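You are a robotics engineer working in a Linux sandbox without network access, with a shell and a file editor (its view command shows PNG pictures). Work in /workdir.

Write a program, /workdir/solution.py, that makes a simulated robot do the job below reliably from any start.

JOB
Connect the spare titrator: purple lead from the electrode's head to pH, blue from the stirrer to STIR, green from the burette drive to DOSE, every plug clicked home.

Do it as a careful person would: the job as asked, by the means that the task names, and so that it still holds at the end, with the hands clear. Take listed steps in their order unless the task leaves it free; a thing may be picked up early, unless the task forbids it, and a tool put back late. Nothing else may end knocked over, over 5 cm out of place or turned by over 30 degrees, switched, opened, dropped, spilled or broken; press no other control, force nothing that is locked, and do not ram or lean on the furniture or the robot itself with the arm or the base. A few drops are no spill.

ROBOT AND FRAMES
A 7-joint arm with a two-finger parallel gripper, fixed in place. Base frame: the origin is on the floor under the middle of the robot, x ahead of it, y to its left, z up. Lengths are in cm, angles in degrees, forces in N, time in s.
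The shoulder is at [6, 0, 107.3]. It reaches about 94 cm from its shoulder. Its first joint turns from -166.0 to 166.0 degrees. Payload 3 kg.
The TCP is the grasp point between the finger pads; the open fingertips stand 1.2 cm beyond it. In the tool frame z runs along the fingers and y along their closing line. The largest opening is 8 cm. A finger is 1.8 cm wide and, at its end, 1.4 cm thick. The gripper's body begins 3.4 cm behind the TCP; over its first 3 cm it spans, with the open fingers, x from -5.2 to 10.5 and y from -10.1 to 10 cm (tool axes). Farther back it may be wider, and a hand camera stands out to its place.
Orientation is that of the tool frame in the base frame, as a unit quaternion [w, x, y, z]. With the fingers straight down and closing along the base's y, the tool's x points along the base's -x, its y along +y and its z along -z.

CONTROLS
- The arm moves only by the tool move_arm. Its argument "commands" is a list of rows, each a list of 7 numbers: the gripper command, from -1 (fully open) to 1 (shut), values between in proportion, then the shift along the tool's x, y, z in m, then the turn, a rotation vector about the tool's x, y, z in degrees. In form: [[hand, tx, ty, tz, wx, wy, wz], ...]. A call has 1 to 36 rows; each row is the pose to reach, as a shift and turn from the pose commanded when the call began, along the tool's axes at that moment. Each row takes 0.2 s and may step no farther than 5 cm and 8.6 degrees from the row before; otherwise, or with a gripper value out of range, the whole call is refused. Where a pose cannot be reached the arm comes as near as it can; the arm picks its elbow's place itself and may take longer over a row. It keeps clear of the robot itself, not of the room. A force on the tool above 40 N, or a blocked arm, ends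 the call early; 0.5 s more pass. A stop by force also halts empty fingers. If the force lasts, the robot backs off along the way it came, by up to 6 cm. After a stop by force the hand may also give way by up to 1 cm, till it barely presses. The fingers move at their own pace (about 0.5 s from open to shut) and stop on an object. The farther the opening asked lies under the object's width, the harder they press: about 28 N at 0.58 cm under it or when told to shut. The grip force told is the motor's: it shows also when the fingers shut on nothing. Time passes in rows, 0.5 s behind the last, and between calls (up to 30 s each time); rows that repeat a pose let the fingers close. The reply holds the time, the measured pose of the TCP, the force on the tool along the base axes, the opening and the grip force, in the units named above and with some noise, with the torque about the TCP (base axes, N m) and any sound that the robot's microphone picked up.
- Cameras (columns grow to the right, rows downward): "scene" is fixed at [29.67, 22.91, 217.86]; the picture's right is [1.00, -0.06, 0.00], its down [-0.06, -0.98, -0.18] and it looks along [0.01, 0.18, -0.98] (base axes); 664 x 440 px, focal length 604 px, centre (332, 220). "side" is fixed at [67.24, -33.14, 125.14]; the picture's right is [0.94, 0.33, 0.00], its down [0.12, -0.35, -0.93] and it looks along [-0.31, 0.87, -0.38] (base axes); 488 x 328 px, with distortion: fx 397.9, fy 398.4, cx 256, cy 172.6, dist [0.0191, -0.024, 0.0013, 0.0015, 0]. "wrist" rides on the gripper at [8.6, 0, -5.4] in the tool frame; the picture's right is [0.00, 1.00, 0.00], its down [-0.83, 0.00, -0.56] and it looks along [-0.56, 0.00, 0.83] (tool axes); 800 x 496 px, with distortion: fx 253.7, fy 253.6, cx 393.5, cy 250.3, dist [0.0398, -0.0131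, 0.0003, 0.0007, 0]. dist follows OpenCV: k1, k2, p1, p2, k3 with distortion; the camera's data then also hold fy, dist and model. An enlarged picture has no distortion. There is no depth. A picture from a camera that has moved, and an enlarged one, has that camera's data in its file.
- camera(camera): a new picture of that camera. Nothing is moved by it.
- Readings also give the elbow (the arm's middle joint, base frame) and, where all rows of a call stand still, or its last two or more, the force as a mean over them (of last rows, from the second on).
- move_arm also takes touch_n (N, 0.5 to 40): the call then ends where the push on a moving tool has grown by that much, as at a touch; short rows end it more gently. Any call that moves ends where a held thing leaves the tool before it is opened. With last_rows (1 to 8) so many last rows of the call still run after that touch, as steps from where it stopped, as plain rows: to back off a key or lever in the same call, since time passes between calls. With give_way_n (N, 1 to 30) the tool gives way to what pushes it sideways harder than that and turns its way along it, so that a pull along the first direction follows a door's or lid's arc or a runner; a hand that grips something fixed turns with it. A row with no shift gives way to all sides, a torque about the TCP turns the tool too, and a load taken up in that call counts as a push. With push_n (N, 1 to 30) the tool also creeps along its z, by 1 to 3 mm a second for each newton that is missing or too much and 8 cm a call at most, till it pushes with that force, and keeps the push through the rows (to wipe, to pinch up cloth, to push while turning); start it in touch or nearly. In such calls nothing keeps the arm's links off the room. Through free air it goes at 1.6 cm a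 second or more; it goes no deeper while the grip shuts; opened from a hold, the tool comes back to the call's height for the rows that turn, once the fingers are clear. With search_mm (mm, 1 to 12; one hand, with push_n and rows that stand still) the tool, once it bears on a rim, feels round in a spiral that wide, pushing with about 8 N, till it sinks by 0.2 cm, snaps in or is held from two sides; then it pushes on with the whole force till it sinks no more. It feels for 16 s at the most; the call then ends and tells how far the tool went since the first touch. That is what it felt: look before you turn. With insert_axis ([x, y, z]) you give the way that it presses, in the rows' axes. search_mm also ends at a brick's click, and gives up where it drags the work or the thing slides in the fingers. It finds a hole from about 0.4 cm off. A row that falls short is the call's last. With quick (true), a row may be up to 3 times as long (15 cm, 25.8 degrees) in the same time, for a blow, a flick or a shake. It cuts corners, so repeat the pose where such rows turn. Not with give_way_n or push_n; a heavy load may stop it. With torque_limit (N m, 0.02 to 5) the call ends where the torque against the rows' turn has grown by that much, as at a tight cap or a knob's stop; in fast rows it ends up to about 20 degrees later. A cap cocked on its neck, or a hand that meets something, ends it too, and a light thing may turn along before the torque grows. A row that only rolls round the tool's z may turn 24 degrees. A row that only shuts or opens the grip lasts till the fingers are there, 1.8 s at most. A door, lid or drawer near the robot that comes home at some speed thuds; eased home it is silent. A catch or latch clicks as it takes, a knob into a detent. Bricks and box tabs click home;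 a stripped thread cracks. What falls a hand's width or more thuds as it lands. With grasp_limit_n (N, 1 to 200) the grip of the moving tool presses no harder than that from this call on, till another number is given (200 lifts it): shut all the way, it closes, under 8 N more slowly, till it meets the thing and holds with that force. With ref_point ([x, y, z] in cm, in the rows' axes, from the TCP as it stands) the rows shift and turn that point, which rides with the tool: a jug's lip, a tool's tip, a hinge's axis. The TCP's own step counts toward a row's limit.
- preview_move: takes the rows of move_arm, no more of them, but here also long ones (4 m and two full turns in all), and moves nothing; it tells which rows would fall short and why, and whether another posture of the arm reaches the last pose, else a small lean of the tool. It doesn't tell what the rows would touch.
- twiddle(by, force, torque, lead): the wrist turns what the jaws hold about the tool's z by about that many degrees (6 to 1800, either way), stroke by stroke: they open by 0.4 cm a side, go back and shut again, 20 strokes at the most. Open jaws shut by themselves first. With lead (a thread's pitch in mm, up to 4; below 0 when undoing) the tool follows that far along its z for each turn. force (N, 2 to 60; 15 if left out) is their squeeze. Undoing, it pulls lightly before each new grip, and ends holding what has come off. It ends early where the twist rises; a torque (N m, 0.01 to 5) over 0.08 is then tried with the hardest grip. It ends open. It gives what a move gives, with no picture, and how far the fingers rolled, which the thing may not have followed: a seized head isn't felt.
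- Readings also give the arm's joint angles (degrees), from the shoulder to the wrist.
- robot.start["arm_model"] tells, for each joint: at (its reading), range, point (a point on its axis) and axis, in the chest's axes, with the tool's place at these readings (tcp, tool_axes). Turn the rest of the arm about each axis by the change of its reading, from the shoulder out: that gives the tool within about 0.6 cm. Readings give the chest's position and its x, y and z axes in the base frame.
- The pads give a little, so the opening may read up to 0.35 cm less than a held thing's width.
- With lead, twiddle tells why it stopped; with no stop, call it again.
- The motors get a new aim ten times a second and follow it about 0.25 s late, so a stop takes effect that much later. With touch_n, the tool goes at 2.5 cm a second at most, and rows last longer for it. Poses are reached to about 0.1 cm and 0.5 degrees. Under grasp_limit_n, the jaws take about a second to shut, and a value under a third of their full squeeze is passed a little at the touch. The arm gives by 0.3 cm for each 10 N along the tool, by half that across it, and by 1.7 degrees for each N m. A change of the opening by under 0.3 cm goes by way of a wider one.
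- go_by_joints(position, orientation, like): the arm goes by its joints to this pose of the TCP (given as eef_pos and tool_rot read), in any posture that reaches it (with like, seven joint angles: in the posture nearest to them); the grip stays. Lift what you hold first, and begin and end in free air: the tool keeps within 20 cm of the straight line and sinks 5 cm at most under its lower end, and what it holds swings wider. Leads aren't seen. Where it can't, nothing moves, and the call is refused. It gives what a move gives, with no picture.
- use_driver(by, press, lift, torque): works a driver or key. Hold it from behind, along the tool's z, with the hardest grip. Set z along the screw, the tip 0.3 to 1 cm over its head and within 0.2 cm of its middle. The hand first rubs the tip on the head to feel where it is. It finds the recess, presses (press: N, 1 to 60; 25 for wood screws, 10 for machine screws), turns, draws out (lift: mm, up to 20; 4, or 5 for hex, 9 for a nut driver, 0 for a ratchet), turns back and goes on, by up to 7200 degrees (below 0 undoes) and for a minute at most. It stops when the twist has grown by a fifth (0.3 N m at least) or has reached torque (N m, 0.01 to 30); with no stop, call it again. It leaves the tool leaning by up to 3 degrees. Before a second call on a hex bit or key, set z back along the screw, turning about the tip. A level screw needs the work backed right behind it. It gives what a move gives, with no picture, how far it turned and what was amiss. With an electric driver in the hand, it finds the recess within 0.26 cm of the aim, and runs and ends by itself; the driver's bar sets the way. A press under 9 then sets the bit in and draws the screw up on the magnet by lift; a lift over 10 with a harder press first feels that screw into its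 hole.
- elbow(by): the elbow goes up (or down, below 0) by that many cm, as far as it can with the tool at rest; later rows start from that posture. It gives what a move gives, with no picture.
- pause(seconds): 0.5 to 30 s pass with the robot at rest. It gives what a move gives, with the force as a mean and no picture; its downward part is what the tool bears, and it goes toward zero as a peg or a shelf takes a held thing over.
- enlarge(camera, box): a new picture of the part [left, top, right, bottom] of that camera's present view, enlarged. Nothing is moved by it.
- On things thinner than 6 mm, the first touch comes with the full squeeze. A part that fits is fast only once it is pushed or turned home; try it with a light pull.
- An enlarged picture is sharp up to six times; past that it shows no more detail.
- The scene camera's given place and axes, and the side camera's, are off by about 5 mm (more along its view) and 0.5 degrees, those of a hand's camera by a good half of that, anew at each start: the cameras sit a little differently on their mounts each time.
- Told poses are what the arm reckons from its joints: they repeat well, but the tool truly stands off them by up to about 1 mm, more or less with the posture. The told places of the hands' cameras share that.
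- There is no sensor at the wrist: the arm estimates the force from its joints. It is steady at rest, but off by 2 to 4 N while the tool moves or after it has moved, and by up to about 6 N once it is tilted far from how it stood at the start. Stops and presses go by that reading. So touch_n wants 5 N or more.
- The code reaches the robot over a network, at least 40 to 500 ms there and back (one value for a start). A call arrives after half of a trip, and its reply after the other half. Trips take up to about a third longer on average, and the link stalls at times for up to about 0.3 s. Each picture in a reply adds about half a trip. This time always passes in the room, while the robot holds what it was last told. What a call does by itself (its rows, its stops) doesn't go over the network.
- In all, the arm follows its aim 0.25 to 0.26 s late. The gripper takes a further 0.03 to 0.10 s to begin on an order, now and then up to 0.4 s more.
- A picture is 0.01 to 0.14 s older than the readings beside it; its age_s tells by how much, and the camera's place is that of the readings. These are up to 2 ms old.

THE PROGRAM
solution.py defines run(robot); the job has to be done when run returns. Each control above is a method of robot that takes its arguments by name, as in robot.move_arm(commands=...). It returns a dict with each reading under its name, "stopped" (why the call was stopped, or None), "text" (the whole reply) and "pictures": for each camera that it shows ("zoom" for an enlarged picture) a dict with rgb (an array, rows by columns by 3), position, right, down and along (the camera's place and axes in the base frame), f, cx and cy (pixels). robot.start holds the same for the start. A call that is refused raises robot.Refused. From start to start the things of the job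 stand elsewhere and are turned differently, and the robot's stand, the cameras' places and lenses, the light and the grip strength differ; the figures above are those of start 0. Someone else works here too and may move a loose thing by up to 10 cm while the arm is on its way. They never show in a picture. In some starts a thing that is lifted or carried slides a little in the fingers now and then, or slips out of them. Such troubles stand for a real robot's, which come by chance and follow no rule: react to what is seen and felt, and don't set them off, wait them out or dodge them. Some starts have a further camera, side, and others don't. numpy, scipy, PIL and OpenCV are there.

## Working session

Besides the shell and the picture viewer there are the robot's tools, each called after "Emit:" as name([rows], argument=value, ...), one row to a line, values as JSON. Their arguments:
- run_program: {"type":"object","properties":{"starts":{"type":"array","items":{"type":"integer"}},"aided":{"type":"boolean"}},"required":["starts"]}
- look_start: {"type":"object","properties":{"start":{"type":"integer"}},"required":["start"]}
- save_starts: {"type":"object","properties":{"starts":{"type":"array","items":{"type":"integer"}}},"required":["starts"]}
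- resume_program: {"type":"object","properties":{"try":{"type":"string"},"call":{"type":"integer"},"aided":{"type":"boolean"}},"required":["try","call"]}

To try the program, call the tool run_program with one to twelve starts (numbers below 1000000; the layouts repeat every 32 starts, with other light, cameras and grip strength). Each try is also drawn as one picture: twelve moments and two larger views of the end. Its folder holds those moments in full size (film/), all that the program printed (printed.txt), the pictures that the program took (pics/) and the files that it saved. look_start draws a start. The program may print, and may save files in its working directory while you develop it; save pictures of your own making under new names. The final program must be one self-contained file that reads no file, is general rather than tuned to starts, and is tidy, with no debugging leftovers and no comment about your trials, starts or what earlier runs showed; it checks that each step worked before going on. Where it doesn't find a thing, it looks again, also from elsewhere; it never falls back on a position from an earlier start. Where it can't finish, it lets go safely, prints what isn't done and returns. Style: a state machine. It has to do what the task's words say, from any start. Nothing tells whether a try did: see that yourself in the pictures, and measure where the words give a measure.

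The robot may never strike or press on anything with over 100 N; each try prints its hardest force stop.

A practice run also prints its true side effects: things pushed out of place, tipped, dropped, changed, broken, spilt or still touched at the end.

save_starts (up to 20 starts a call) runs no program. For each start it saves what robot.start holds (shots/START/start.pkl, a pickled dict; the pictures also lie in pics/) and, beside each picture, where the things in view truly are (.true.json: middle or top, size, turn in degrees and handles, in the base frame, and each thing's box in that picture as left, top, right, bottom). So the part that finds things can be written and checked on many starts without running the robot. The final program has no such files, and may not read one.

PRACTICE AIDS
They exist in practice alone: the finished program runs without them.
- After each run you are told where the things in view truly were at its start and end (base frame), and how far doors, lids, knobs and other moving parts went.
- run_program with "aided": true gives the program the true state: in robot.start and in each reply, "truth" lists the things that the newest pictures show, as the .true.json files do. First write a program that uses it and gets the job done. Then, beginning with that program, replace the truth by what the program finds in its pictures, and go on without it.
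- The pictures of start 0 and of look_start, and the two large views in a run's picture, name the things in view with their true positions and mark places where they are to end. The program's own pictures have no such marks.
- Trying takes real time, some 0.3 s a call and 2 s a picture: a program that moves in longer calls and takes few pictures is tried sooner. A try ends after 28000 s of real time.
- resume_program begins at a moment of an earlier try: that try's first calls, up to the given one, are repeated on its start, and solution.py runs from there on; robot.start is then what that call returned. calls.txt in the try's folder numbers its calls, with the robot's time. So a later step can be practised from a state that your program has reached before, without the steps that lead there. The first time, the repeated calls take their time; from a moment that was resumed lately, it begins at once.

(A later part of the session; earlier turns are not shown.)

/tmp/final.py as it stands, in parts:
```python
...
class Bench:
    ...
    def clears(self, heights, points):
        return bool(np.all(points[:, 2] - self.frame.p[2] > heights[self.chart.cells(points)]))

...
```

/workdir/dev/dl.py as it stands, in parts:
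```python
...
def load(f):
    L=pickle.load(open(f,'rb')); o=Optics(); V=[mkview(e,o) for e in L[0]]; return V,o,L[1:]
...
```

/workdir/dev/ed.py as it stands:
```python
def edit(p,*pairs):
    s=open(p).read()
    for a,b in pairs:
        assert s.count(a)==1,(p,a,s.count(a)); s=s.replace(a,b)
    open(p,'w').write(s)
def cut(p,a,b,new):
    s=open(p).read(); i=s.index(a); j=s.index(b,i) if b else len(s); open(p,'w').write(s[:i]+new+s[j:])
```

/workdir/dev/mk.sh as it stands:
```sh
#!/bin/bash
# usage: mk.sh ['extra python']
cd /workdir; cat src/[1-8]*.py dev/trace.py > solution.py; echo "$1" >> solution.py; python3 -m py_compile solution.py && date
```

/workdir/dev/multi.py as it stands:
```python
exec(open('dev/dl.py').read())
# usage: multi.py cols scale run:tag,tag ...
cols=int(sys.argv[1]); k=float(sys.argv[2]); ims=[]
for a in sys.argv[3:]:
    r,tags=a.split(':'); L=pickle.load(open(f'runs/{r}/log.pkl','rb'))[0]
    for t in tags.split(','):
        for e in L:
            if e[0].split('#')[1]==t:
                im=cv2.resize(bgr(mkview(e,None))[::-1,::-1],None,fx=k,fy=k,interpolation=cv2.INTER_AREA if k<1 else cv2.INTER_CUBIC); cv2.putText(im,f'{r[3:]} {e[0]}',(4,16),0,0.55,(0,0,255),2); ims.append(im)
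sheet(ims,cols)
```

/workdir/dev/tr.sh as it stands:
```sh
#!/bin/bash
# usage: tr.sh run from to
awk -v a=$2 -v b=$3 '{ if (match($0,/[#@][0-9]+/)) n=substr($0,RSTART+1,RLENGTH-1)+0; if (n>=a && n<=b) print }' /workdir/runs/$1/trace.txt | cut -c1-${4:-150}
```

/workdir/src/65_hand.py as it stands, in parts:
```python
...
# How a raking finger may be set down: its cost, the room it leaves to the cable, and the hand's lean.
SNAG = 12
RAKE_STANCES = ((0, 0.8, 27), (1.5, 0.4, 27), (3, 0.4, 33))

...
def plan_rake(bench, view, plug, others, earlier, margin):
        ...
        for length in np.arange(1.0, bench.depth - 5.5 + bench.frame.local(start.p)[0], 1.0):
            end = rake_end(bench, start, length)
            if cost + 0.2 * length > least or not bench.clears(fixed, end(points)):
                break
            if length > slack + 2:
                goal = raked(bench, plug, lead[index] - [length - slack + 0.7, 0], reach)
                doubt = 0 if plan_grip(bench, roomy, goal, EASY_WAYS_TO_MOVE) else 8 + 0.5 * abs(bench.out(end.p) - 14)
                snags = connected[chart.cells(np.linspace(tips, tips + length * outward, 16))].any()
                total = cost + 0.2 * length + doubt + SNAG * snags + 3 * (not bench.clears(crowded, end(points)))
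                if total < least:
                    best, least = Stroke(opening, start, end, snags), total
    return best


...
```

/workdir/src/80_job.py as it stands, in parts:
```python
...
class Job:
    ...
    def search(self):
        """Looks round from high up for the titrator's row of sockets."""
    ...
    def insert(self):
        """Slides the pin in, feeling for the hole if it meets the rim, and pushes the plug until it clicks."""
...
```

View /workdir/view/a.png

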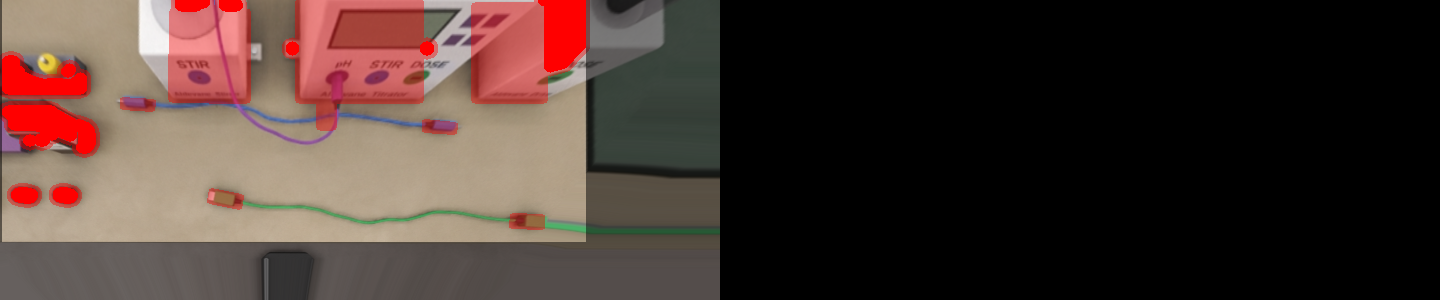

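```bash
cd /workdir && python3 - <<'E'
import sys; sys.path.insert(0,'dev')
from ed import *
edit('src/65_hand.py',
 ('SNAG = 12\n',''),
 ('''                total = cost + 0.2 * length + doubt + SNAG * snags + 3 * (not bench.clears(crowded, end(points)))
''','''                strain = snags * max(6, 1.5 * length - 3)
                total = cost + 0.2 * length + doubt + strain + 3 * (not bench.clears(crowded, end(points)))
'''))
E
A="045_start136:76:2 040_start104:74:2 040_start104:98:2 035_start85:90:2 037_start85:106:2 040_start107:81:2 045_start108:112:3 045_start113:53:1 045_start112:17:0"; python3 -W ignore dev/t_rake.py $A; dev/mk.sh "RESUME=('045_start136',74)"
```

```text
045_start136:76:2 rake blue u34.6 v0.7 h86 op 7.6 u17.4 v3.4 h15 => u17.4 v9.4 h15 1.2s
040_start104:74:2 rake blue u34.7 v0.7 h85 op 7.6 u19.4 v2.7 h15 => u19.4 v14.7 h15 1.4s
040_start104:98:2 rake blue u34.6 v0.5 h84 op 7.6 u19.3 v3.5 h15 => u19.3 v14.5 h15 1.3s
035_start85:90:2 rake blue u39.9 v0.5 h85 op 3.0 u18.7 v3.2 h0 => u18.7 v9.2 h0 1.9s
037_start85:106:2 rake blue u39.1 v1.1 h83 op 3.0 u19.8 v2.5 h0 => u19.8 v8.5 h0 1.8s
040_start107:81:2 rake blue u34.5 v-1.4 h68 op 7.6 u25.6 v3.2 h15 => u25.6 v11.2 h15 2.3s
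045_start108:112:3 rake blue u-9.9 v0.3 h-50 op 0.0 u-2.2 v4.7 h0 => u-2.2 v7.7 h0 0.8s
045_start113:53:1 rake purple u26.0 v2.3 h85 op 3.0 u17.5 v3.1 h0 => u17.5 v6.1 h0 1.0s
045_start112:17:0 rake purple u-27.0 v6.8 h-93 op 0.0 u-19.0 v5.0 h0 => u-19.0 v9.0 h0 0.9s
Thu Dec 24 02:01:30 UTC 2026
```

Emit:
resume_program(try="045_start136", call=74)

```text
start 136: the program ran to its end; ended at 363 s after 177 calls; force stops 1, the hardest at 40 N; side effects: none; picture: runs/046_start136/film.png
truly, at the start (base frame, cm): green lead middle [32.1, 23.1, 74.3]; green plug middle [17.3, 39.9, 74.6], turned 41.0 degrees; green plug middle [46.6, 5.9, 74.6], turned -139.0 degrees; blue lead middle [32.7, 42.2, 74.3]; blue plug middle [17.8, 59.3, 74.7], turned 41.0 degrees; blue plug middle [47.4, 24.9, 74.7], turned -139.0 degrees; purple lead middle [34.5, 29.3, 74.3]; purple plug middle [18.1, 47.4, 74.7], turned 41.0 degrees; purple plug middle [50.5, 10.8, 74.7], turned -139.0 degrees
truly, at the end (base frame, cm): green lead middle [41.7, 21.4, 76.5]; green plug middle [44.4, 31.6, 78.9], turned -45.0 degrees; green plug middle [56.8, 19.3, 79.0], turned -45.0 degrees; blue lead middle [26.3, 34.9, 76.6]; blue plug middle [25.1, 51.3, 79.0], turned -45.0 degrees; blue plug middle [41.0, 35.3, 79.0], turned -44.0 degrees; purple lead middle [30.0, 47.4, 85.7]; purple plug middle [29.9, 56.1, 94.5], turned -116.0 degrees; purple plug middle [37.3, 38.7, 79.0], turned -45.0 degrees; green case middle [63.9, -4.0, 74.8], turned -51.0 degrees; tin middle [69.9, 2.0, 74.8], turned -30.0 degrees
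truly, parts that move: mailer left inner wall turns from 90 (shut) to 0 (open) degrees: 0 at the start, 0 to 0 on the way, 0 at the end; mailer left wall top turns from 90 (shut) to 0 (open) degrees: 0 at the start, 0 to 0 on the way, 0 at the end; mailer left outer wall turns from 90 (shut) to 0 (open) degrees: 0 at the start, 0 to 0 on the way, 0 at the end; mailer left front ear turns from 90 (shut) to 0 (open) degrees: -0 at the start, -0 to -0 on the way, -0 at the end; mailer left back ear turns from 90 (shut) to 0 (open) degrees: 0 at the start, 0 to 0 on the way, 0 at the end
| rrer@74 rakb@76 rakb@83 rakb@90 OK | STIR@116 OK | rive@137 OK | DOSE@158 loc mea gra lif car aim putg@171 layg@171 loc mea gra fum loc mea loc mea loc mea gra fum rakg@206 loc(#212 short;JOINTS) mea OK END cpu 20 MB 270 plugged [1, 1, 1, 1, 1, 1]
```

```bash
cd /workdir && dev/tr.sh 046_start136 158 232 150 | grep -v "^choose\|refit_socket\|fit_seated"; python3 -W ignore - <<'E'
import pickle
L,=pickle.load(open('runs/046_start136/log.pkl','rb'))
print([l[0] for l in L if not l[0].startswith('check') and int(l[0].split('#')[1])>158])
E
python3 -W ignore dev/multi.py 3 0.6 046_start136:160,164,170,178,180,182,190,192,206
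```

```text
locate @158 DOSE 
   #159 t234 move 6 u-14.09 v9.92 z27.05 h-0 F [0, -2, 0] w 3.23 [-44, -39, 67, 142, 41, 63, -50]   
measure @160 DOSE green u13.80 v15.85 z0.65 h87
   #161 t238 move 13 u12.31 v15.92 z19.64 h87 F [1, -1, -2] w 2.34 [5, -35, 64, 158, 49, 49, -104]   
     fit_lying_plug u13.81 v15.81 z0.65 h86 dip 0.1 seen 1.00
grasp @162 DOSE 
   #163 t239 move 4 u11.25 v17.11 z4.31 h86 F [-2, -3, -1] w 2.34 [-6, 29, 63, 158, 62, 4, -141]   
     fit_lying_plug u13.78 v15.77 z0.64 h86 dip 3.2 seen 0.51
   #165 t240 move 1 u11.15 v15.96 z3.01 h86 F [1, -2, -2] w 2.34 [1, 31, 57, 156, 60, 1, -138]   
   #166 t242 move 7 u11.29 v15.93 z1.87 h86 F [0, 0, 4] w 2.34 [2, 34, 56, 155, 60, -2, -140]   
   #167 t244 move 2 u11.30 v15.93 z1.86 h86 F [1, 0, 4] w 1.63 [2, 34, 55, 155, 60, -2, -140]   
lift @167 DOSE 
   #168 t245 move 2 u11.32 v15.98 z3.75 h85 F [0, -3, 0] w 1.63 [0, 28, 58, 156, 60, 2, -137]   
carry @168 DOSE 
   #169 t249 move 18 u-4.99 v4.71 z10.20 h0 F [1, -1, -1] w 1.63 [42, 16, 2, 134, 150, 0, -151]   
aim @169 DOSE 
     fit_held_plug [0.19, 0.03, 0.35] [-0.0, -10.6, 0.2]
put_down @171 DOSE 
lay_down @171 DOSE 
     plan_spot green u-5.00 v8.00 z0.65 h0 -> u-5.00 v8.00 z0.65 h0
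   #172 t251 move 3 u-5.04 v10.61 z3.94 h-0 F [1, -1, 2] w 1.63 [47, 23, -1, 138, 142, 0, -141]   
   #173 t252 move 1 u-5.00 v10.50 z3.18 h-0 F [0, -1, 0] w 1.63 [48, 24, -2, 138, 143, 1, -141]   
   #174 t254 move 7 u-5.07 v10.60 z2.00 h-0 F [-1, -2, 0] w 1.63 [50, 26, -5, 137, 144, 2, -142]   
   #175 t255 move 2 u-5.10 v10.58 z1.89 h-0 F [1, -2, 0] w 3.23 [51, 26, -5, 137, 144, 2, -142]   
   #176 t256 move 4 u-5.06 v10.63 z6.92 h-0 F [0, -3, -1] w 3.23 [38, 18, 9, 140, 135, -5, -134]   
locate @176 DOSE 
   #177 t261 move 8 u-5.11 v9.98 z27.05 h-0 F [1, -2, -1] w 3.23 [30, -19, 8, 148, 4, 50, -10]   
measure @178 DOSE green u-5.79 v6.50 z0.66 h-19
   #179 t263 move 5 u-5.28 v7.92 z19.60 h-19 F [0, -2, 1] w 2.34 [26, -8, 13, 152, 1, 31, 11]   
     fit_lying_plug u-6.11 v6.61 z0.66 h-25 dip -0.3 seen 0.37
grasp @180 DOSE 
   #181 t266 move 4 u-5.01 v9.95 z4.02 h-25 F [0, -1, 1] w 2.34 [-35, 40, 60, 151, -131, 38, 118]   
     fit_lying_plug u-5.70 v6.59 z0.81 h-16 dip -3.9 seen 0.25
     fit_raised_plug u-5.76 v6.77 z1.08 h-15 dip 6.5 seen 0.70
   #183 t270 move 2 u-5.12 v9.15 z3.39 h-15 F [1, -2, 0] w 2.34 [-34, 42, 57, 147, -122, 31, 98]   
   #184 t272 move 7 u-5.08 v9.16 z2.28 h-15 F [1, -2, 1] w 2.34 [-34, 45, 56, 146, -125, 32, 100]   
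   #185 t273 move 2 u-5.08 v9.16 z2.29 h-15 F [1, -2, 1] w 2.01 [-34, 45, 56, 146, -125, 32, 100]   
fumble @185 DOSE 
   #186 t274 move 2 u-5.08 v9.16 z2.27 h-15 F [0, -1, 0] w 3.51 [-34, 45, 56, 146, -125, 32, 100]   
   #187 t275 move 2 u-5.15 v9.19 z7.20 h-15 F [1, -2, 0] w 3.51 [-39, 34, 63, 149, -115, 26, 96]   
locate @187 DOSE 
   #188 t278 move 8 u-5.13 v10.01 z27.07 h-0 F [-1, -1, 1] w 3.51 [-74, 43, 116, 145, -43, 65, 26]   
measure @189 DOSE green u-5.99 v6.62 z0.66 h-23
   #190 t280 move 5 u-5.44 v7.97 z19.56 h-23 F [0, -2, -1] w 2.32 [-69, 28, 103, 149, -46, 42, 49]   
     fit_lying_plug u-6.11 v6.63 z0.66 h-26 dip -0.4 seen 0.33
locate @191 DOSE 
   #192 t282 move 5 u-5.40 v10.01 z27.04 h0 F [1, -1, 1] w 2.32 [-74, 43, 116, 145, -43, 65, 26]   
measure @193 DOSE green u-5.92 v6.65 z0.66 h-22
   #194 t284 move 5 u-5.33 v7.98 z19.75 h-22 F [0, -2, 0] w 2.32 [-68, 30, 103, 149, -46, 43, 48]   
     fit_lying_plug u-6.12 v6.63 z0.66 h-25 dip -0.3 seen 0.31
locate @195 DOSE 
   #196 t286 move 5 u-5.31 v10.00 z26.97 h-0 F [0, -1, 0] w 2.32 [-74, 44, 115, 145, -44, 65, 26]   
measure @197 DOSE green u-5.82 v6.64 z0.66 h-20
   #198 t288 move 5 u-5.28 v8.07 z19.60 h-20 F [0, -1, 0] w 2.32 [-68, 30, 103, 149, -47, 43, 46]   
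     fit_lying_plug u-5.70 v6.55 z0.65 h-16 dip -0.1 seen 0.37
grasp @199 DOSE 
   #200 t291 move 4 u-5.06 v10.05 z4.05 h-16 F [-1, -2, 0] w 2.32 [-37, 41, 59, 150, -136, 34, 111]   
     fit_lying_plug u-5.65 v6.60 z0.79 h-9 dip 1.3 seen 0.16
     fit_raised_plug u-5.80 v6.79 z1.08 h-16 dip 6.1 seen 0.46
   #202 t294 move 1 u-4.98 v9.11 z2.65 h-16 F [-2, -1, 1] w 2.32 [-37, 47, 58, 148, -136, 38, 107]   
   #203 t296 move 7 u-4.95 v9.01 z1.56 h-16 F [-1, -2, 2] w 2.32 [-41, 55, 59, 148, -138, 43, 102]   
   #204 t297 move 2 u-4.95 v9.01 z1.56 h-16 F [-1, -1, 2] w 2.05 [-41, 55, 59, 148, -138, 43, 102]   
fumble @204 DOSE 
   #205 t298 move 2 u-4.95 v9.01 z1.56 h-16 F [0, -1, 2] w 3.55 [-41, 55, 59, 148, -138, 43, 102]   
   #206 t299 move 2 u-4.94 v9.05 z6.55 h-16 F [0, -1, 0] w 3.55 [-47, 47, 68, 152, -129, 39, 100]   
     plan_rake plug u-5.70 v6.55 z0.65 h-16 -> op 0.0 u-2.57 v10.70 z1.62 h0 => u-2.57 v13.70 z1.62 h0
rake @206 DOSE green u-5.70 v6.55 z0.65 h-16
   #207 t303 move 9 u-2.63 v11.69 z4.10 h-0 F [0, -2, 0] w 0.0 [-43, 47, 61, 152, -135, 30, 90]   
   #208 t303 move 1 u-2.49 v10.66 z2.87 h-0 F [1, -2, 1] w 0.0 [-40, 50, 59, 149, -134, 32, 89]   
   #209 t305 move 7 u-2.62 v10.67 z1.60 h0 F [-1, 0, 0] w 0.0 [-39, 52, 57, 148, -137, 32, 90]   
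   #210 t307 move 4 u-2.59 v13.73 z1.73 h-0 F [0, -1, 0] w 0.0 [-39, 47, 56, 152, -129, 30, 86]   
   #211 t308 move 2 u-2.57 v13.78 z6.64 h-0 F [0, -2, 0] w 0.0 [-45, 36, 65, 155, -119, 23, 82]   
locate @211 DOSE 
   #212 t310 move 8 u-2.57 v13.76 z22.23 h-0 F [0, -2, -2] w 0.0 [-38, -21, 63, 147, -127, -33, 118]   
   #213 t311 move 1 u-2.52 v15.04 z22.25 h0 F [1, 0, 0] w 0.0 [-34, -22, 58, 149, -127, -33, 117]   
   #214 t316 go_b 0 u-1.75 v15.99 z29.97 h-0 F [0, -1, 0] w 0.0 [42, -33, 0, 156, 0, 58, -3]   
   #215 t317 move 2 u-2.57 v10.08 z27.10 h0 F [-1, -1, -1] w 0.0 [41, -19, 0, 149, 0, 50, -4]   
measure @216 DOSE green u-6.67 v8.30 z0.65 h-31
   #217 t319 move 5 u-5.87 v9.53 z19.65 h-32 F [1, 0, -1] w 2.3 [33, -10, 4, 155, -2, 32, 26]   
     fit_lying_plug u-6.92 v8.37 z0.66 h-36 dip -0.2 seen 0.33
locate @218 DOSE 
   #219 t321 move 5 u-5.83 v10.06 z27.01 h0 F [1, -2, 0] w 2.3 [38, -18, -1, 148, 0, 50, -8]   
measure @220 DOSE green u-6.74 v8.41 z0.66 h-34
   #221 t324 move 7 u-5.97 v9.62 z19.63 h-34 F [0, -1, -1] w 2.3 [32, -11, 6, 155, -2, 31, 29]   
     fit_lying_plug u-6.99 v8.44 z0.66 h-38 dip -0.3 seen 0.37
grasp @222 DOSE 
   #223 t328 move 4 u-5.40 v11.57 z4.02 h-38 F [0, -2, -1] w 2.3 [-49, -61, 122, 149, 127, 23, -43]   
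     fit_lying_plug u-6.51 v8.36 z0.83 h-28 dip -1.7 seen 0.25
     fit_raised_plug u-6.56 v8.52 z1.09 h-28 dip 8.8 seen 0.79
   #225 t332 move 2 u-5.43 v10.55 z3.45 h-28 F [1, -2, -1] w 2.3 [-54, -58, 118, 149, 116, 33, -49]   
   #226 t334 move 7 u-5.35 v10.65 z2.40 h-28 F [0, 0, 0] w 2.3 [-55, -59, 120, 148, 118, 33, -50]   
   #227 t335 move 2 u-5.35 v10.65 z2.40 h-28 F [0, -1, 0] w 1.67 [-55, -59, 120, 148, 118, 33, -50]   
lift @227 DOSE 
   #228 t336 move 2 u-5.40 v10.70 z4.37 h-28 F [2, -1, -1] w 1.67 [-53, -57, 117, 150, 114, 32, -48]   
carry @228 DOSE 
   #229 t338 move 10 u-4.96 v4.94 z10.15 h-0 F [0, -3, 0] w 1.63 [-54, -49, 107, 147, 118, 37, -86]   
aim @229 DOSE 
     fit_held_plug [0.26, 0.02, 0.34] [-0.0, -2.1, -0.3]
   #232 t340 move 4 u-5.05 v4.11 z5.60 h0 F [0, 0, 1] w 1.63 [-61, -55, 115, 144, 126, 40, -90]   
insert @232 DOSE 
['locate#160', 'measure#162', 'grasp#164', 'aim#170', 'aim#171', 'locate#178', 'measure#180', 'grasp#182', 'locate#189', 'measure#191', 'locate#193', 'measure#195', 'locate#197', 'measure#199', 'grasp#201', 'locate#216', 'measure#218', 'locate#220', 'measure#222', 'grasp#224', 'aim#230', 'aim#231']
```

View /workdir/view/a.png

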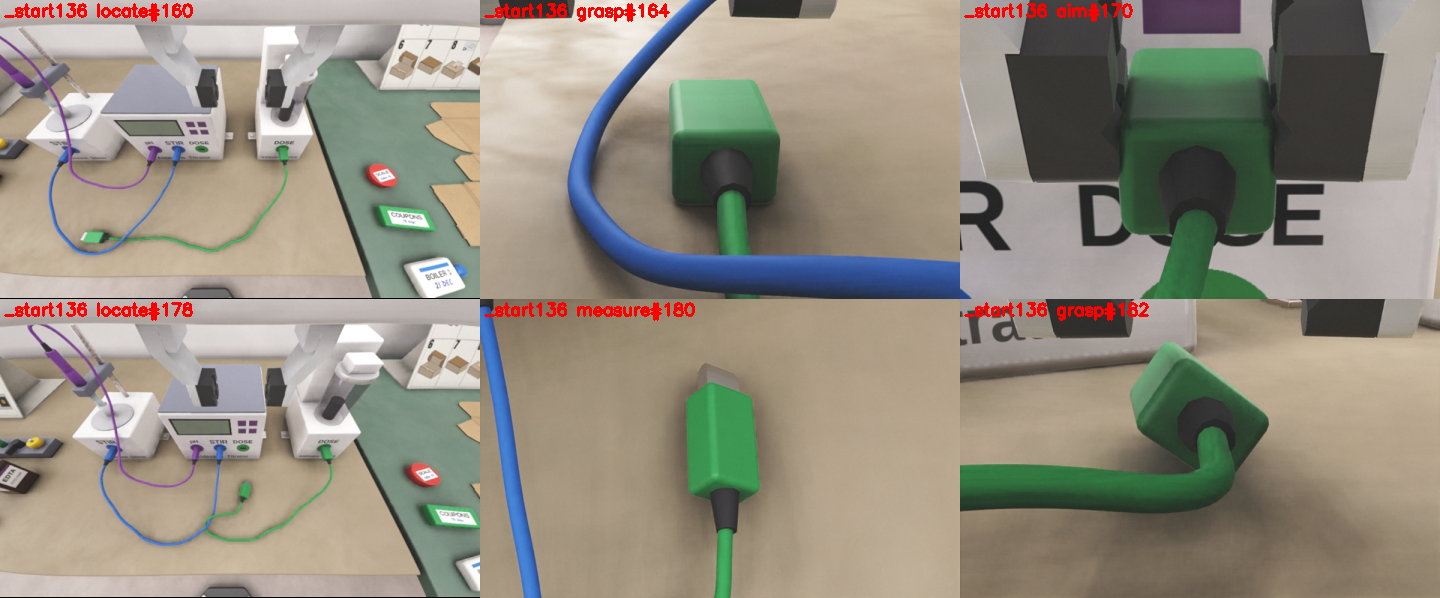

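```bash
cd /workdir && sed -i 's/strain = snags \* max(6, 1.5 \* length - 3)/strain = snags * max(6, 2.5 * length - 9)/' src/65_hand.py && python3 - <<'E'
import re,glob
import numpy as np
n=0; P=[]
for f in sorted(glob.glob('runs/02[6-9]*/trace.txt')+glob.glob('runs/03*/trace.txt')+glob.glob('runs/04*/trace.txt')):
    L=open(f).read().split('\n'); n+=1; z=None
    for i,l in enumerate(L):
        if l.startswith(('carry @','lift @')) and L[i-1].lstrip().startswith('#') and not (l.startswith('carry') and L[i-2].startswith('lift')):
            m=re.search(r' z(\S+) h',L[i-1]); z=float(m[1])
        if l.startswith('aim @'):
            m=re.search(r'fit_held_plug \[(.*?)\] \[(.*?)\]',L[i+1])
            nxt=next(x for x in L[i+1:] if x and not x.startswith(' '))
            sock=l.split(None,2)[2].strip()
            if m: P.append((sock,z,eval(m[2])[1]))
            if nxt.startswith('put_down'): print(f.split('/')[1],l,z,L[i+1].strip())
print(n,'traces')
for s in ('pH','STIR','DOSE'):
    a=np.array([(z,p) for k,z,p in P if k==s and z])
    for name,sel in (('low',a[:,0]<1.75),('high',a[:,0]>=1.75)):
        print(s,name,sel.sum(),np.percentile(a[sel,1],[0,5,25,50,75,100]).round(1) if sel.any() else '')
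E
```

```text
026_start30 aim @32 pH  1.66 fit_held_plug [-0.0, 0.02, 0.15] [-0.0, -8.9, -0.6]
027_start43 aim @163 DOSE  1.83 fit_held_plug [0.19, -0.01, 0.13] [-0.0, -11.6, 0.3]
030_start66 aim @118 STIR  1.45 fit_held_plug [-0.21, 0.01, 0.26] [-0.0, -5.6, -0.1]
034_start78 aim @94 STIR  1.82 fit_held_plug [0.12, 0.03, 0.55] [-0.0, -9.7, 0.9]
035_start79 aim @126 STIR  1.56 fit_held_plug [0.16, -0.09, 0.31] [0.0, -8.8, -0.4]
037_start85 aim @177 STIR  2.0 fit_held_plug [0.2, 0.05, 0.21] [-0.0, -9.1, 0.7]
043_start104 aim @272 STIR  1.86 fit_held_plug [0.22, 0.05, 0.28] [-0.0, -6.8, 1.2]
044_start104 aim @242 DOSE  1.89 fit_held_plug [0.04, 0.06, 0.36] [-0.0, -7.3, 0.2]
046_start136 aim @169 DOSE  1.86 fit_held_plug [0.19, 0.03, 0.35] [-0.0, -10.6, 0.2]
84 traces
pH low 58 [-8.9 -3.5 -1.2 -0.8 -0.2  1.1]
pH high 16 [-5.6 -3.2 -1.8 -0.8 -0.6 -0.2]
STIR low 56 [-8.8 -4.6 -1.3 -0.6 -0.2 11.6]
STIR high 27 [-9.7 -8.4 -1.8 -1.  -0.2  1.2]
DOSE low 32 [-6.6 -4.7 -1.9 -1.2  0.7  5.4]
DOSE high 49 [-11.6  -6.4  -1.1  -0.5   0.2   4.2]
```

```bash
cd /workdir && awk 'length>120{print FILENAME": "FNR}' src/*.py; dev/mk.sh; rm -rf old/src_047; cp -r src old/src_047
```

```text
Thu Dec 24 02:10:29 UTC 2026
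```

Emit:
run_program(starts=[168,115,116,117,118,119,120,121])

```text
start 168: the program ran to its end; ended at 313 s after 213 calls; force stops 0; side effects: none; picture: runs/047_start168/film.png
truly, at the start (base frame, cm): green lead middle [32.1, 23.1, 74.3]; green plug middle [17.3, 39.9, 74.6], turned 41.0 degrees; green plug middle [46.6, 5.9, 74.6], turned -139.0 degrees; blue lead middle [32.8, 42.2, 74.3]; blue plug middle [17.8, 59.3, 74.7], turned 41.0 degrees; blue plug middle [47.4, 24.9, 74.7], turned -139.0 degrees; purple lead middle [34.5, 29.3, 74.3]; purple plug middle [18.1, 47.4, 74.7], turned 41.0 degrees; purple plug middle [50.5, 10.8, 74.7], turned -139.0 degrees; square titrant bottle middle [7.6, 62.1, 78.4], turned -45.0 degrees; head thumb nut middle [0.9, 56.8, 74.8], turned -45.0 degrees
truly, at the end (base frame, cm): green lead middle [41.2, 20.3, 76.3]; green plug middle [44.4, 31.7, 79.0], turned -45.0 degrees; green plug middle [56.8, 19.3, 79.0], turned -45.0 degrees; blue lead middle [28.5, 34.3, 76.7]; blue plug middle [25.1, 51.2, 79.0], turned -44.0 degrees; blue plug middle [41.0, 35.3, 79.0], turned -45.0 degrees; purple lead middle [29.8, 47.7, 85.5]; purple plug middle [29.9, 56.1, 94.5], turned -88.0 degrees; purple plug middle [37.3, 38.7, 79.0], turned -45.0 degrees; green case middle [63.9, -4.0, 74.8], turned -51.0 degrees; tin middle [69.9, 2.0, 74.8], turned -30.0 degrees
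truly, parts that move: mailer left inner wall turns from 90 (shut) to 0 (open) degrees: 0 at the start, 0 to 0 on the way, 0 at the end; mailer left wall top turns from 90 (shut) to 0 (open) degrees: 0 at the start, 0 to 0 on the way, 0 at the end; mailer left outer wall turns from 90 (shut) to 0 (open) degrees: 0 at the start, 0 to 0 on the way, 0 at the end; mailer left front ear turns from 90 (shut) to 0 (open) degrees: -0 at the start, -0 to -0 on the way, -0 at the end; mailer left back ear turns from 90 (shut) to 0 (open) degrees: 0 at the start, 0 to 0 on the way, 0 at the end
 | pH@15 OK | head@36 loc mea(#39 short;#40 short;JOINTS) gra lif layp@49 OK | rrer@77 rakb@79 rakb@86 rakb@93 mvb@108 loc(#114 short;JOINTS) mea gra lif car aim INS rel che | STIR@137 OK | rive@158 OK | DOSE@179 OK END cpu 18 MB 426 plugged [1, 1, 1, 1, 1, 1]

start 115: the program ran to its end; ended at 316 s after 220 calls; force stops 0; side effects: none; picture: runs/047_start115/film.png
truly, at the start (base frame, cm): green lead middle [28.2, 39.0, 74.3]; green plug middle [12.2, 54.6, 74.6], turned 45.0 degrees; green plug middle [44.0, 23.0, 74.6], turned -135.0 degrees; blue lead middle [27.1, 55.3, 74.4]; blue plug middle [13.3, 73.3, 74.7], turned 39.0 degrees; blue plug middle [40.2, 36.7, 74.7], turned -138.0 degrees; purple lead middle [26.2, 52.7, 74.3]; purple plug middle [7.0, 67.5, 74.7], turned 45.0 degrees; purple plug middle [46.2, 39.3, 74.7], turned -131.0 degrees
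truly, at the end (base frame, cm): green lead middle [39.1, 35.0, 76.5]; green plug middle [40.8, 49.3, 78.9], turned -45.0 degrees; green plug middle [53.2, 36.9, 79.0], turned -45.0 degrees; blue lead middle [24.6, 54.7, 77.0]; blue plug middle [21.6, 69.0, 79.0], turned 134.0 degrees; blue plug middle [37.5, 53.0, 79.0], turned 136.0 degrees; purple lead middle [26.5, 64.2, 85.0]; purple plug middle [26.4, 73.7, 94.5], turned -72.0 degrees; purple plug middle [33.8, 56.4, 79.0], turned -45.0 degrees; green case middle [60.3, 13.6, 74.8], turned -51.0 degrees
truly, parts that move: mailer left inner wall turns from 90 (shut) to 0 (open) degrees: 0 at the start, 0 to 0 on the way, 0 at the end; mailer left wall top turns from 90 (shut) to 0 (open) degrees: 0 at the start, 0 to 0 on the way, 0 at the end; mailer left outer wall turns from 90 (shut) to 0 (open) degrees: 0 at the start, 0 to 0 on the way, 0 at the end; mailer left front ear turns from 90 (shut) to 0 (open) degrees: -0 at the start, -0 to -0 on the way, -0 at the end; mailer left back ear turns from 90 (shut) to 0 (open) degrees: 0 at the start, 0 to 0 on the way, 0 at the end
 | pH@15 mvb@25 rakp@32 mvp@47 OK | head@72 OK | rrer@95 rakb@97 rakb@104 mvb@119 OK | STIR@145 loc mea gra lif car aim ins(#160 touch;#161 touch;snap) rel che | rive@165 OK | DOSE@186 OK END cpu 21 MB 426 plugged [1, 1, 1, 1, 1, 1]

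start 116: the program ran to its end; ended at 307 s after 216 calls; force stops 0; side effects: none; picture: runs/047_start116/film.png
truly, at the start (base frame, cm): green lead middle [31.7, 30.1, 74.3]; green plug middle [17.1, 47.2, 74.6], turned 40.0 degrees; green plug middle [45.9, 12.8, 74.6], turned -140.0 degrees; blue lead middle [25.9, 46.2, 74.3]; blue plug middle [11.8, 64.0, 74.7], turned 38.0 degrees; blue plug middle [39.7, 28.2, 74.7], turned -142.0 degrees; purple lead middle [39.9, 37.0, 74.3]; purple plug middle [22.8, 54.5, 74.7], turned 44.0 degrees; purple plug middle [56.7, 19.2, 74.7], turned -136.0 degrees
truly, at the end (base frame, cm): green lead middle [41.2, 27.5, 76.3]; green plug middle [44.4, 38.7, 79.0], turned -45.0 degrees; green plug middle [56.8, 26.3, 79.0], turned -45.0 degrees; blue lead middle [28.0, 41.6, 76.4]; blue plug middle [25.1, 58.3, 79.0], turned -45.0 degrees; blue plug middle [41.0, 42.4, 79.0], turned -45.0 degrees; purple lead middle [29.7, 55.5, 85.6]; purple plug middle [29.9, 63.1, 94.5], turned 20.0 degrees; purple plug middle [37.3, 45.8, 79.0], turned -45.0 degrees; green case middle [63.9, 3.0, 74.8], turned -51.0 degrees; tin middle [69.9, 9.1, 74.8], turned -30.0 degrees
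truly, parts that move: mailer left inner wall turns from 90 (shut) to 0 (open) degrees: 0 at the start, 0 to 0 on the way, 0 at the end; mailer left outer wall turns from 90 (shut) to 0 (open) degrees: 0 at the start, 0 to 0 on the way, 0 at the end; mailer left front ear turns from 90 (shut) to 0 (open) degrees: -0 at the start, -0 to -0 on the way, -0 at the end; mailer left back ear turns from 90 (shut) to 0 (open) degrees: 0 at the start, 0 to 0 on the way, 0 at the end; mailer left wall top turns from 90 (shut) to 0 (open) degrees: 0 at the start, 0 to 0 on the way, 0 at the end
 | pH@15 mvg@25 mvp@40 OK | head@66 mvp@76 OK | rrer@104 mvb@114 OK | STIR@140 OK | rive@161 OK | DOSE@182 OK END cpu 21 MB 426 plugged [1, 1, 1, 1, 1, 1]

start 117: the program ran to its end; ended at 343 s after 204 calls; force stops 0; side effects: none; picture: runs/047_start117/film.png
truly, at the start (base frame, cm): green lead middle [40.0, 30.8, 74.3]; green plug middle [22.4, 44.8, 74.6], turned 51.0 degrees; green plug middle [57.3, 16.5, 74.6], turned -129.0 degrees; blue lead middle [36.4, 48.6, 74.3]; blue plug middle [23.1, 67.0, 74.7], turned 35.0 degrees; blue plug middle [49.3, 30.0, 74.7], turned -144.0 degrees; purple lead middle [38.8, 39.7, 74.3]; purple plug middle [17.7, 52.0, 74.7], turned 59.0 degrees; purple plug middle [59.8, 27.1, 74.7], turned -121.0 degrees
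truly, at the end (base frame, cm): green lead middle [49.7, 24.4, 76.5]; green plug middle [51.4, 38.7, 78.9], turned -45.0 degrees; green plug middle [63.8, 26.3, 79.0], turned -45.0 degrees; blue lead middle [33.7, 45.6, 77.2]; blue plug middle [32.1, 58.3, 79.0], turned -46.0 degrees; blue plug middle [48.1, 42.4, 79.0], turned 135.0 degrees; purple lead middle [37.0, 53.8, 84.7]; purple plug middle [37.0, 63.1, 94.5], turned -16.0 degrees; purple plug middle [44.4, 45.8, 78.9], turned -45.0 degrees; green case middle [70.9, 3.1, 74.8], turned -51.0 degrees; tin middle [76.9, 9.1, 74.8], turned -30.0 degrees
truly, parts that move: mailer left inner wall turns from 90 (shut) to 0 (open) degrees: 0 at the start, 0 to 0 on the way, 0 at the end; mailer left wall top turns from 90 (shut) to 0 (open) degrees: 0 at the start, 0 to 0 on the way, 0 at the end; mailer left outer wall turns from 90 (shut) to 0 (open) degrees: 0 at the start, 0 to 0 on the way, 0 at the end; mailer left front ear turns from 90 (shut) to 0 (open) degrees: -0 at the start, -0 to -0 on the way, -0 at the end; mailer left back ear turns from 90 (shut) to 0 (open) degrees: 0 at the start, 0 to 0 on the way, 0 at the end
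 | pH@15 rakp@17 OK | head@42 mvp@52 mvg@67 OK | rrer@95 rakb@97 rakb@104 OK | STIR@129 OK | rive@149 OK | DOSE@170 OK END cpu 20 MB 426 plugged [1, 1, 1, 1, 1, 1]

start 118: the program ran to its end; ended at 295 s after 196 calls; force stops 0; side effects: none; picture: runs/047_start118/film.png
truly, at the start (base frame, cm): green lead middle [27.2, 41.8, 74.3]; green plug middle [10.4, 56.7, 74.6], turned 48.0 degrees; green plug middle [43.7, 26.6, 74.6], turned -132.0 degrees; blue lead middle [27.3, 58.0, 74.3]; blue plug middle [7.2, 68.6, 74.7], turned 60.0 degrees; blue plug middle [46.4, 46.0, 74.7], turned -126.0 degrees; purple lead middle [35.9, 46.8, 74.4]; purple plug middle [20.4, 65.8, 74.7], turned 31.0 degrees; purple plug middle [52.4, 28.7, 74.7], turned -136.0 degrees
truly, at the end (base frame, cm): green lead middle [37.7, 37.9, 76.3]; green plug middle [40.8, 49.3, 79.0], turned -45.0 degrees; green plug middle [53.2, 37.0, 79.0], turned -45.0 degrees; blue lead middle [25.0, 52.0, 76.7]; blue plug middle [21.6, 68.9, 79.0], turned -44.0 degrees; blue plug middle [37.5, 53.0, 79.0], turned -45.0 degrees; purple lead middle [26.8, 66.0, 86.1]; purple plug middle [26.4, 73.8, 94.5], turned -73.0 degrees; purple plug middle [33.8, 56.4, 79.0], turned -45.0 degrees; green case middle [60.3, 13.7, 74.8], turned -51.0 degrees; tin middle [66.3, 19.7, 74.8], turned -30.0 degrees
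truly, parts that move: mailer left inner wall turns from 90 (shut) to 0 (open) degrees: 0 at the start, 0 to 0 on the way, 0 at the end; mailer left wall top turns from 90 (shut) to 0 (open) degrees: 0 at the start, 0 to 0 on the way, 0 at the end; mailer left outer wall turns from 90 (shut) to 0 (open) degrees: 0 at the start, 0 to 0 on the way, 0 at the end; mailer left back ear turns from 90 (shut) to 0 (open) degrees: 0 at the start, 0 to 0 on the way, 0 at the end
 | pH@15 rakp@17 OK | head@43 mvp@53(#54 the held thing left the tool; the commanded pose is now the me) mvp@66(#69 touch) OK | rrer@94 OK | STIR@114 rakb@116 OK | rive@141 OK | DOSE@162 OK END cpu 18 MB 426 plugged [1, 1, 1, 1, 1, 1]

start 119: the program ran to its end; ended at 398 s after 238 calls; force stops 0; side effects: none; picture: runs/047_start119/film.png
truly, at the start (base frame, cm): green lead middle [43.6, 43.1, 74.3]; green plug middle [26.0, 57.0, 74.6], turned 51.0 degrees; green plug middle [61.0, 28.9, 74.6], turned -129.0 degrees; blue lead middle [36.1, 58.2, 74.3]; blue plug middle [20.2, 74.4, 74.7], turned 44.0 degrees; blue plug middle [51.7, 41.7, 74.7], turned -136.0 degrees; purple lead middle [45.8, 54.4, 74.3]; purple plug middle [27.4, 70.6, 74.7], turned 48.0 degrees; purple plug middle [63.8, 37.9, 74.7], turned -132.0 degrees
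truly, at the end (base frame, cm): green lead middle [48.3, 41.6, 76.3]; green plug middle [51.4, 52.9, 79.0], turned -45.0 degrees; green plug middle [63.8, 40.5, 79.0], turned -45.0 degrees; blue lead middle [35.2, 55.7, 76.5]; blue plug middle [32.2, 72.5, 79.0], turned -45.0 degrees; blue plug middle [48.1, 56.6, 79.0], turned -45.0 degrees; purple lead middle [37.2, 69.3, 85.9]; purple plug middle [36.9, 77.3, 94.5], turned -78.0 degrees; purple plug middle [44.3, 60.0, 78.9], turned -45.0 degrees; green case middle [70.9, 17.2, 74.8], turned -51.0 degrees; tin middle [76.9, 23.2, 74.8], turned -30.0 degrees
truly, parts that move: mailer left inner wall turns from 90 (shut) to 0 (open) degrees: 0 at the start, 0 to 0 on the way, 0 at the end; mailer left wall top turns from 90 (shut) to 0 (open) degrees: 0 at the start, 0 to 0 on the way, 0 at the end; mailer left outer wall turns from 90 (shut) to 0 (open) degrees: 0 at the start, 0 to 0 on the way, 0 at the end; mailer left back ear turns from 90 (shut) to 0 (open) degrees: 0 at the start, 0 to 0 on the way, 0 at the end; mailer left front ear turns from 90 (shut) to 0 (open) degrees: -0 at the start, -0 to -0 on the way, -0 at the end
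 | pH@15 mvg@25 rakp@32 mvp@47 OK | head@72 mvp@82 OK | rrer@110 mvb@120 OK | STIR@145 loc mea gra lif car aim putb@158 layb@158 OK | rive@183 OK | DOSE@204 OK END cpu 23 MB 426 plugged [1, 1, 1, 1, 1, 1]

start 120: the program ran to its end; ended at 268 s after 169 calls; force stops 0; side effects: none; picture: runs/047_start120/film.png
truly, at the start (base frame, cm): green lead middle [35.6, 43.1, 74.3]; green plug middle [17.9, 56.9, 74.6], turned 52.0 degrees; green plug middle [53.1, 29.0, 74.6], turned -128.0 degrees; blue lead middle [25.3, 57.1, 74.3]; blue plug middle [9.2, 73.1, 74.7], turned 45.0 degrees; blue plug middle [41.1, 40.8, 74.7], turned -135.0 degrees; purple lead middle [32.0, 56.3, 74.3]; purple plug middle [15.0, 73.9, 74.7], turned 43.0 degrees; purple plug middle [48.7, 38.4, 74.7], turned -137.0 degrees
truly, at the end (base frame, cm): green lead middle [41.2, 42.2, 76.3]; green plug middle [44.3, 52.9, 78.9], turned -45.0 degrees; green plug middle [56.8, 40.5, 79.0], turned -45.0 degrees; blue lead middle [27.4, 55.8, 76.5]; blue plug middle [25.1, 72.4, 79.0], turned -44.0 degrees; blue plug middle [41.0, 56.6, 79.0], turned -45.0 degrees; purple lead middle [30.3, 69.0, 86.0]; purple plug middle [29.9, 77.3, 94.5], turned -92.0 degrees; purple plug middle [37.3, 59.9, 79.0], turned -45.0 degrees; green case middle [63.8, 17.2, 74.8], turned -51.0 degrees; tin middle [69.9, 23.2, 74.8], turned -30.0 degrees
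truly, parts that move: mailer left inner wall turns from 90 (shut) to 0 (open) degrees: 0 at the start, 0 to 0 on the way, 0 at the end; mailer left wall top turns from 90 (shut) to 0 (open) degrees: 0 at the start, 0 to 0 on the way, 0 at the end; mailer left outer wall turns from 90 (shut) to 0 (open) degrees: 0 at the start, 0 to 0 on the way, 0 at the end; mailer left front ear turns from 90 (shut) to 0 (open) degrees: -0 at the start, -0 to -0 on the way, -0 at the end; mailer left back ear turns from 90 (shut) to 0 (open) degrees: 0 at the start, 0 to 0 on the way, 0 at the end
 | pH@15 OK | head@35 mvp@45 OK | rrer@73 OK | STIR@94 OK | rive@114 OK | DOSE@135 OK END cpu 16 MB 426 plugged [1, 1, 1, 1, 1, 1]

start 121: the program ran to its end; ended at 398 s after 226 calls; force stops 0; side effects: none; picture: runs/047_start121/film.png
truly, at the start (base frame, cm): green lead middle [19.5, 36.2, 74.3]; green plug middle [5.1, 53.4, 74.6], turned 39.0 degrees; green plug middle [33.6, 18.7, 74.6], turned -141.0 degrees; blue lead middle [19.3, 56.3, 74.3]; blue plug middle [3.1, 72.3, 74.7], turned 45.0 degrees; blue plug middle [35.1, 40.1, 74.7], turned -135.0 degrees; purple lead middle [17.9, 50.2, 74.3]; purple plug middle [-0.1, 66.8, 74.7], turned 47.0 degrees; purple plug middle [35.6, 33.3, 74.7], turned -133.0 degrees
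truly, at the end (base frame, cm): green lead middle [27.1, 34.5, 76.3]; green plug middle [30.2, 45.8, 79.0], turned -45.0 degrees; green plug middle [42.6, 33.4, 79.0], turned -45.0 degrees; blue lead middle [14.0, 48.6, 76.5]; blue plug middle [10.9, 65.4, 79.0], turned -45.0 degrees; blue plug middle [26.9, 49.5, 79.0], turned -45.0 degrees; purple lead middle [16.1, 62.2, 86.0]; purple plug middle [15.8, 70.2, 94.5], turned -68.0 degrees; purple plug middle [23.2, 52.9, 79.0], turned -45.0 degrees; green case middle [49.7, 10.1, 74.8], turned -51.0 degrees; tin middle [55.7, 16.1, 74.8], turned -30.0 degrees
truly, parts that move: mailer left inner wall turns from 90 (shut) to 0 (open) degrees: 0 at the start, 0 to 0 on the way, 0 at the end; mailer left wall top turns from 90 (shut) to 0 (open) degrees: 0 at the start, 0 to 0 on the way, 0 at the end; mailer left front ear turns from 90 (shut) to 0 (open) degrees: -0 at the start, -0 to -0 on the way, -0 at the end; mailer left outer wall turns from 90 (shut) to 0 (open) degrees: 0 at the start, 0 to 0 on the way, 0 at the end; mailer left back ear turns from 90 (shut) to 0 (open) degrees: 0 at the start, 0 to 0 on the way, 0 at the end
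 | pH@19 mvp@29 OK | head@55 OK | rrer@78 rakb@80 mvb@95 OK | STIR@121 rakb@123 mvb@138 OK | rive@164 OK(#184 short;#186 short;JOINTS) | DOSE@189 OK(#209 short;JOINTS) END cpu 22 MB 445 plugged [1, 1, 1, 1, 1, 1]
```

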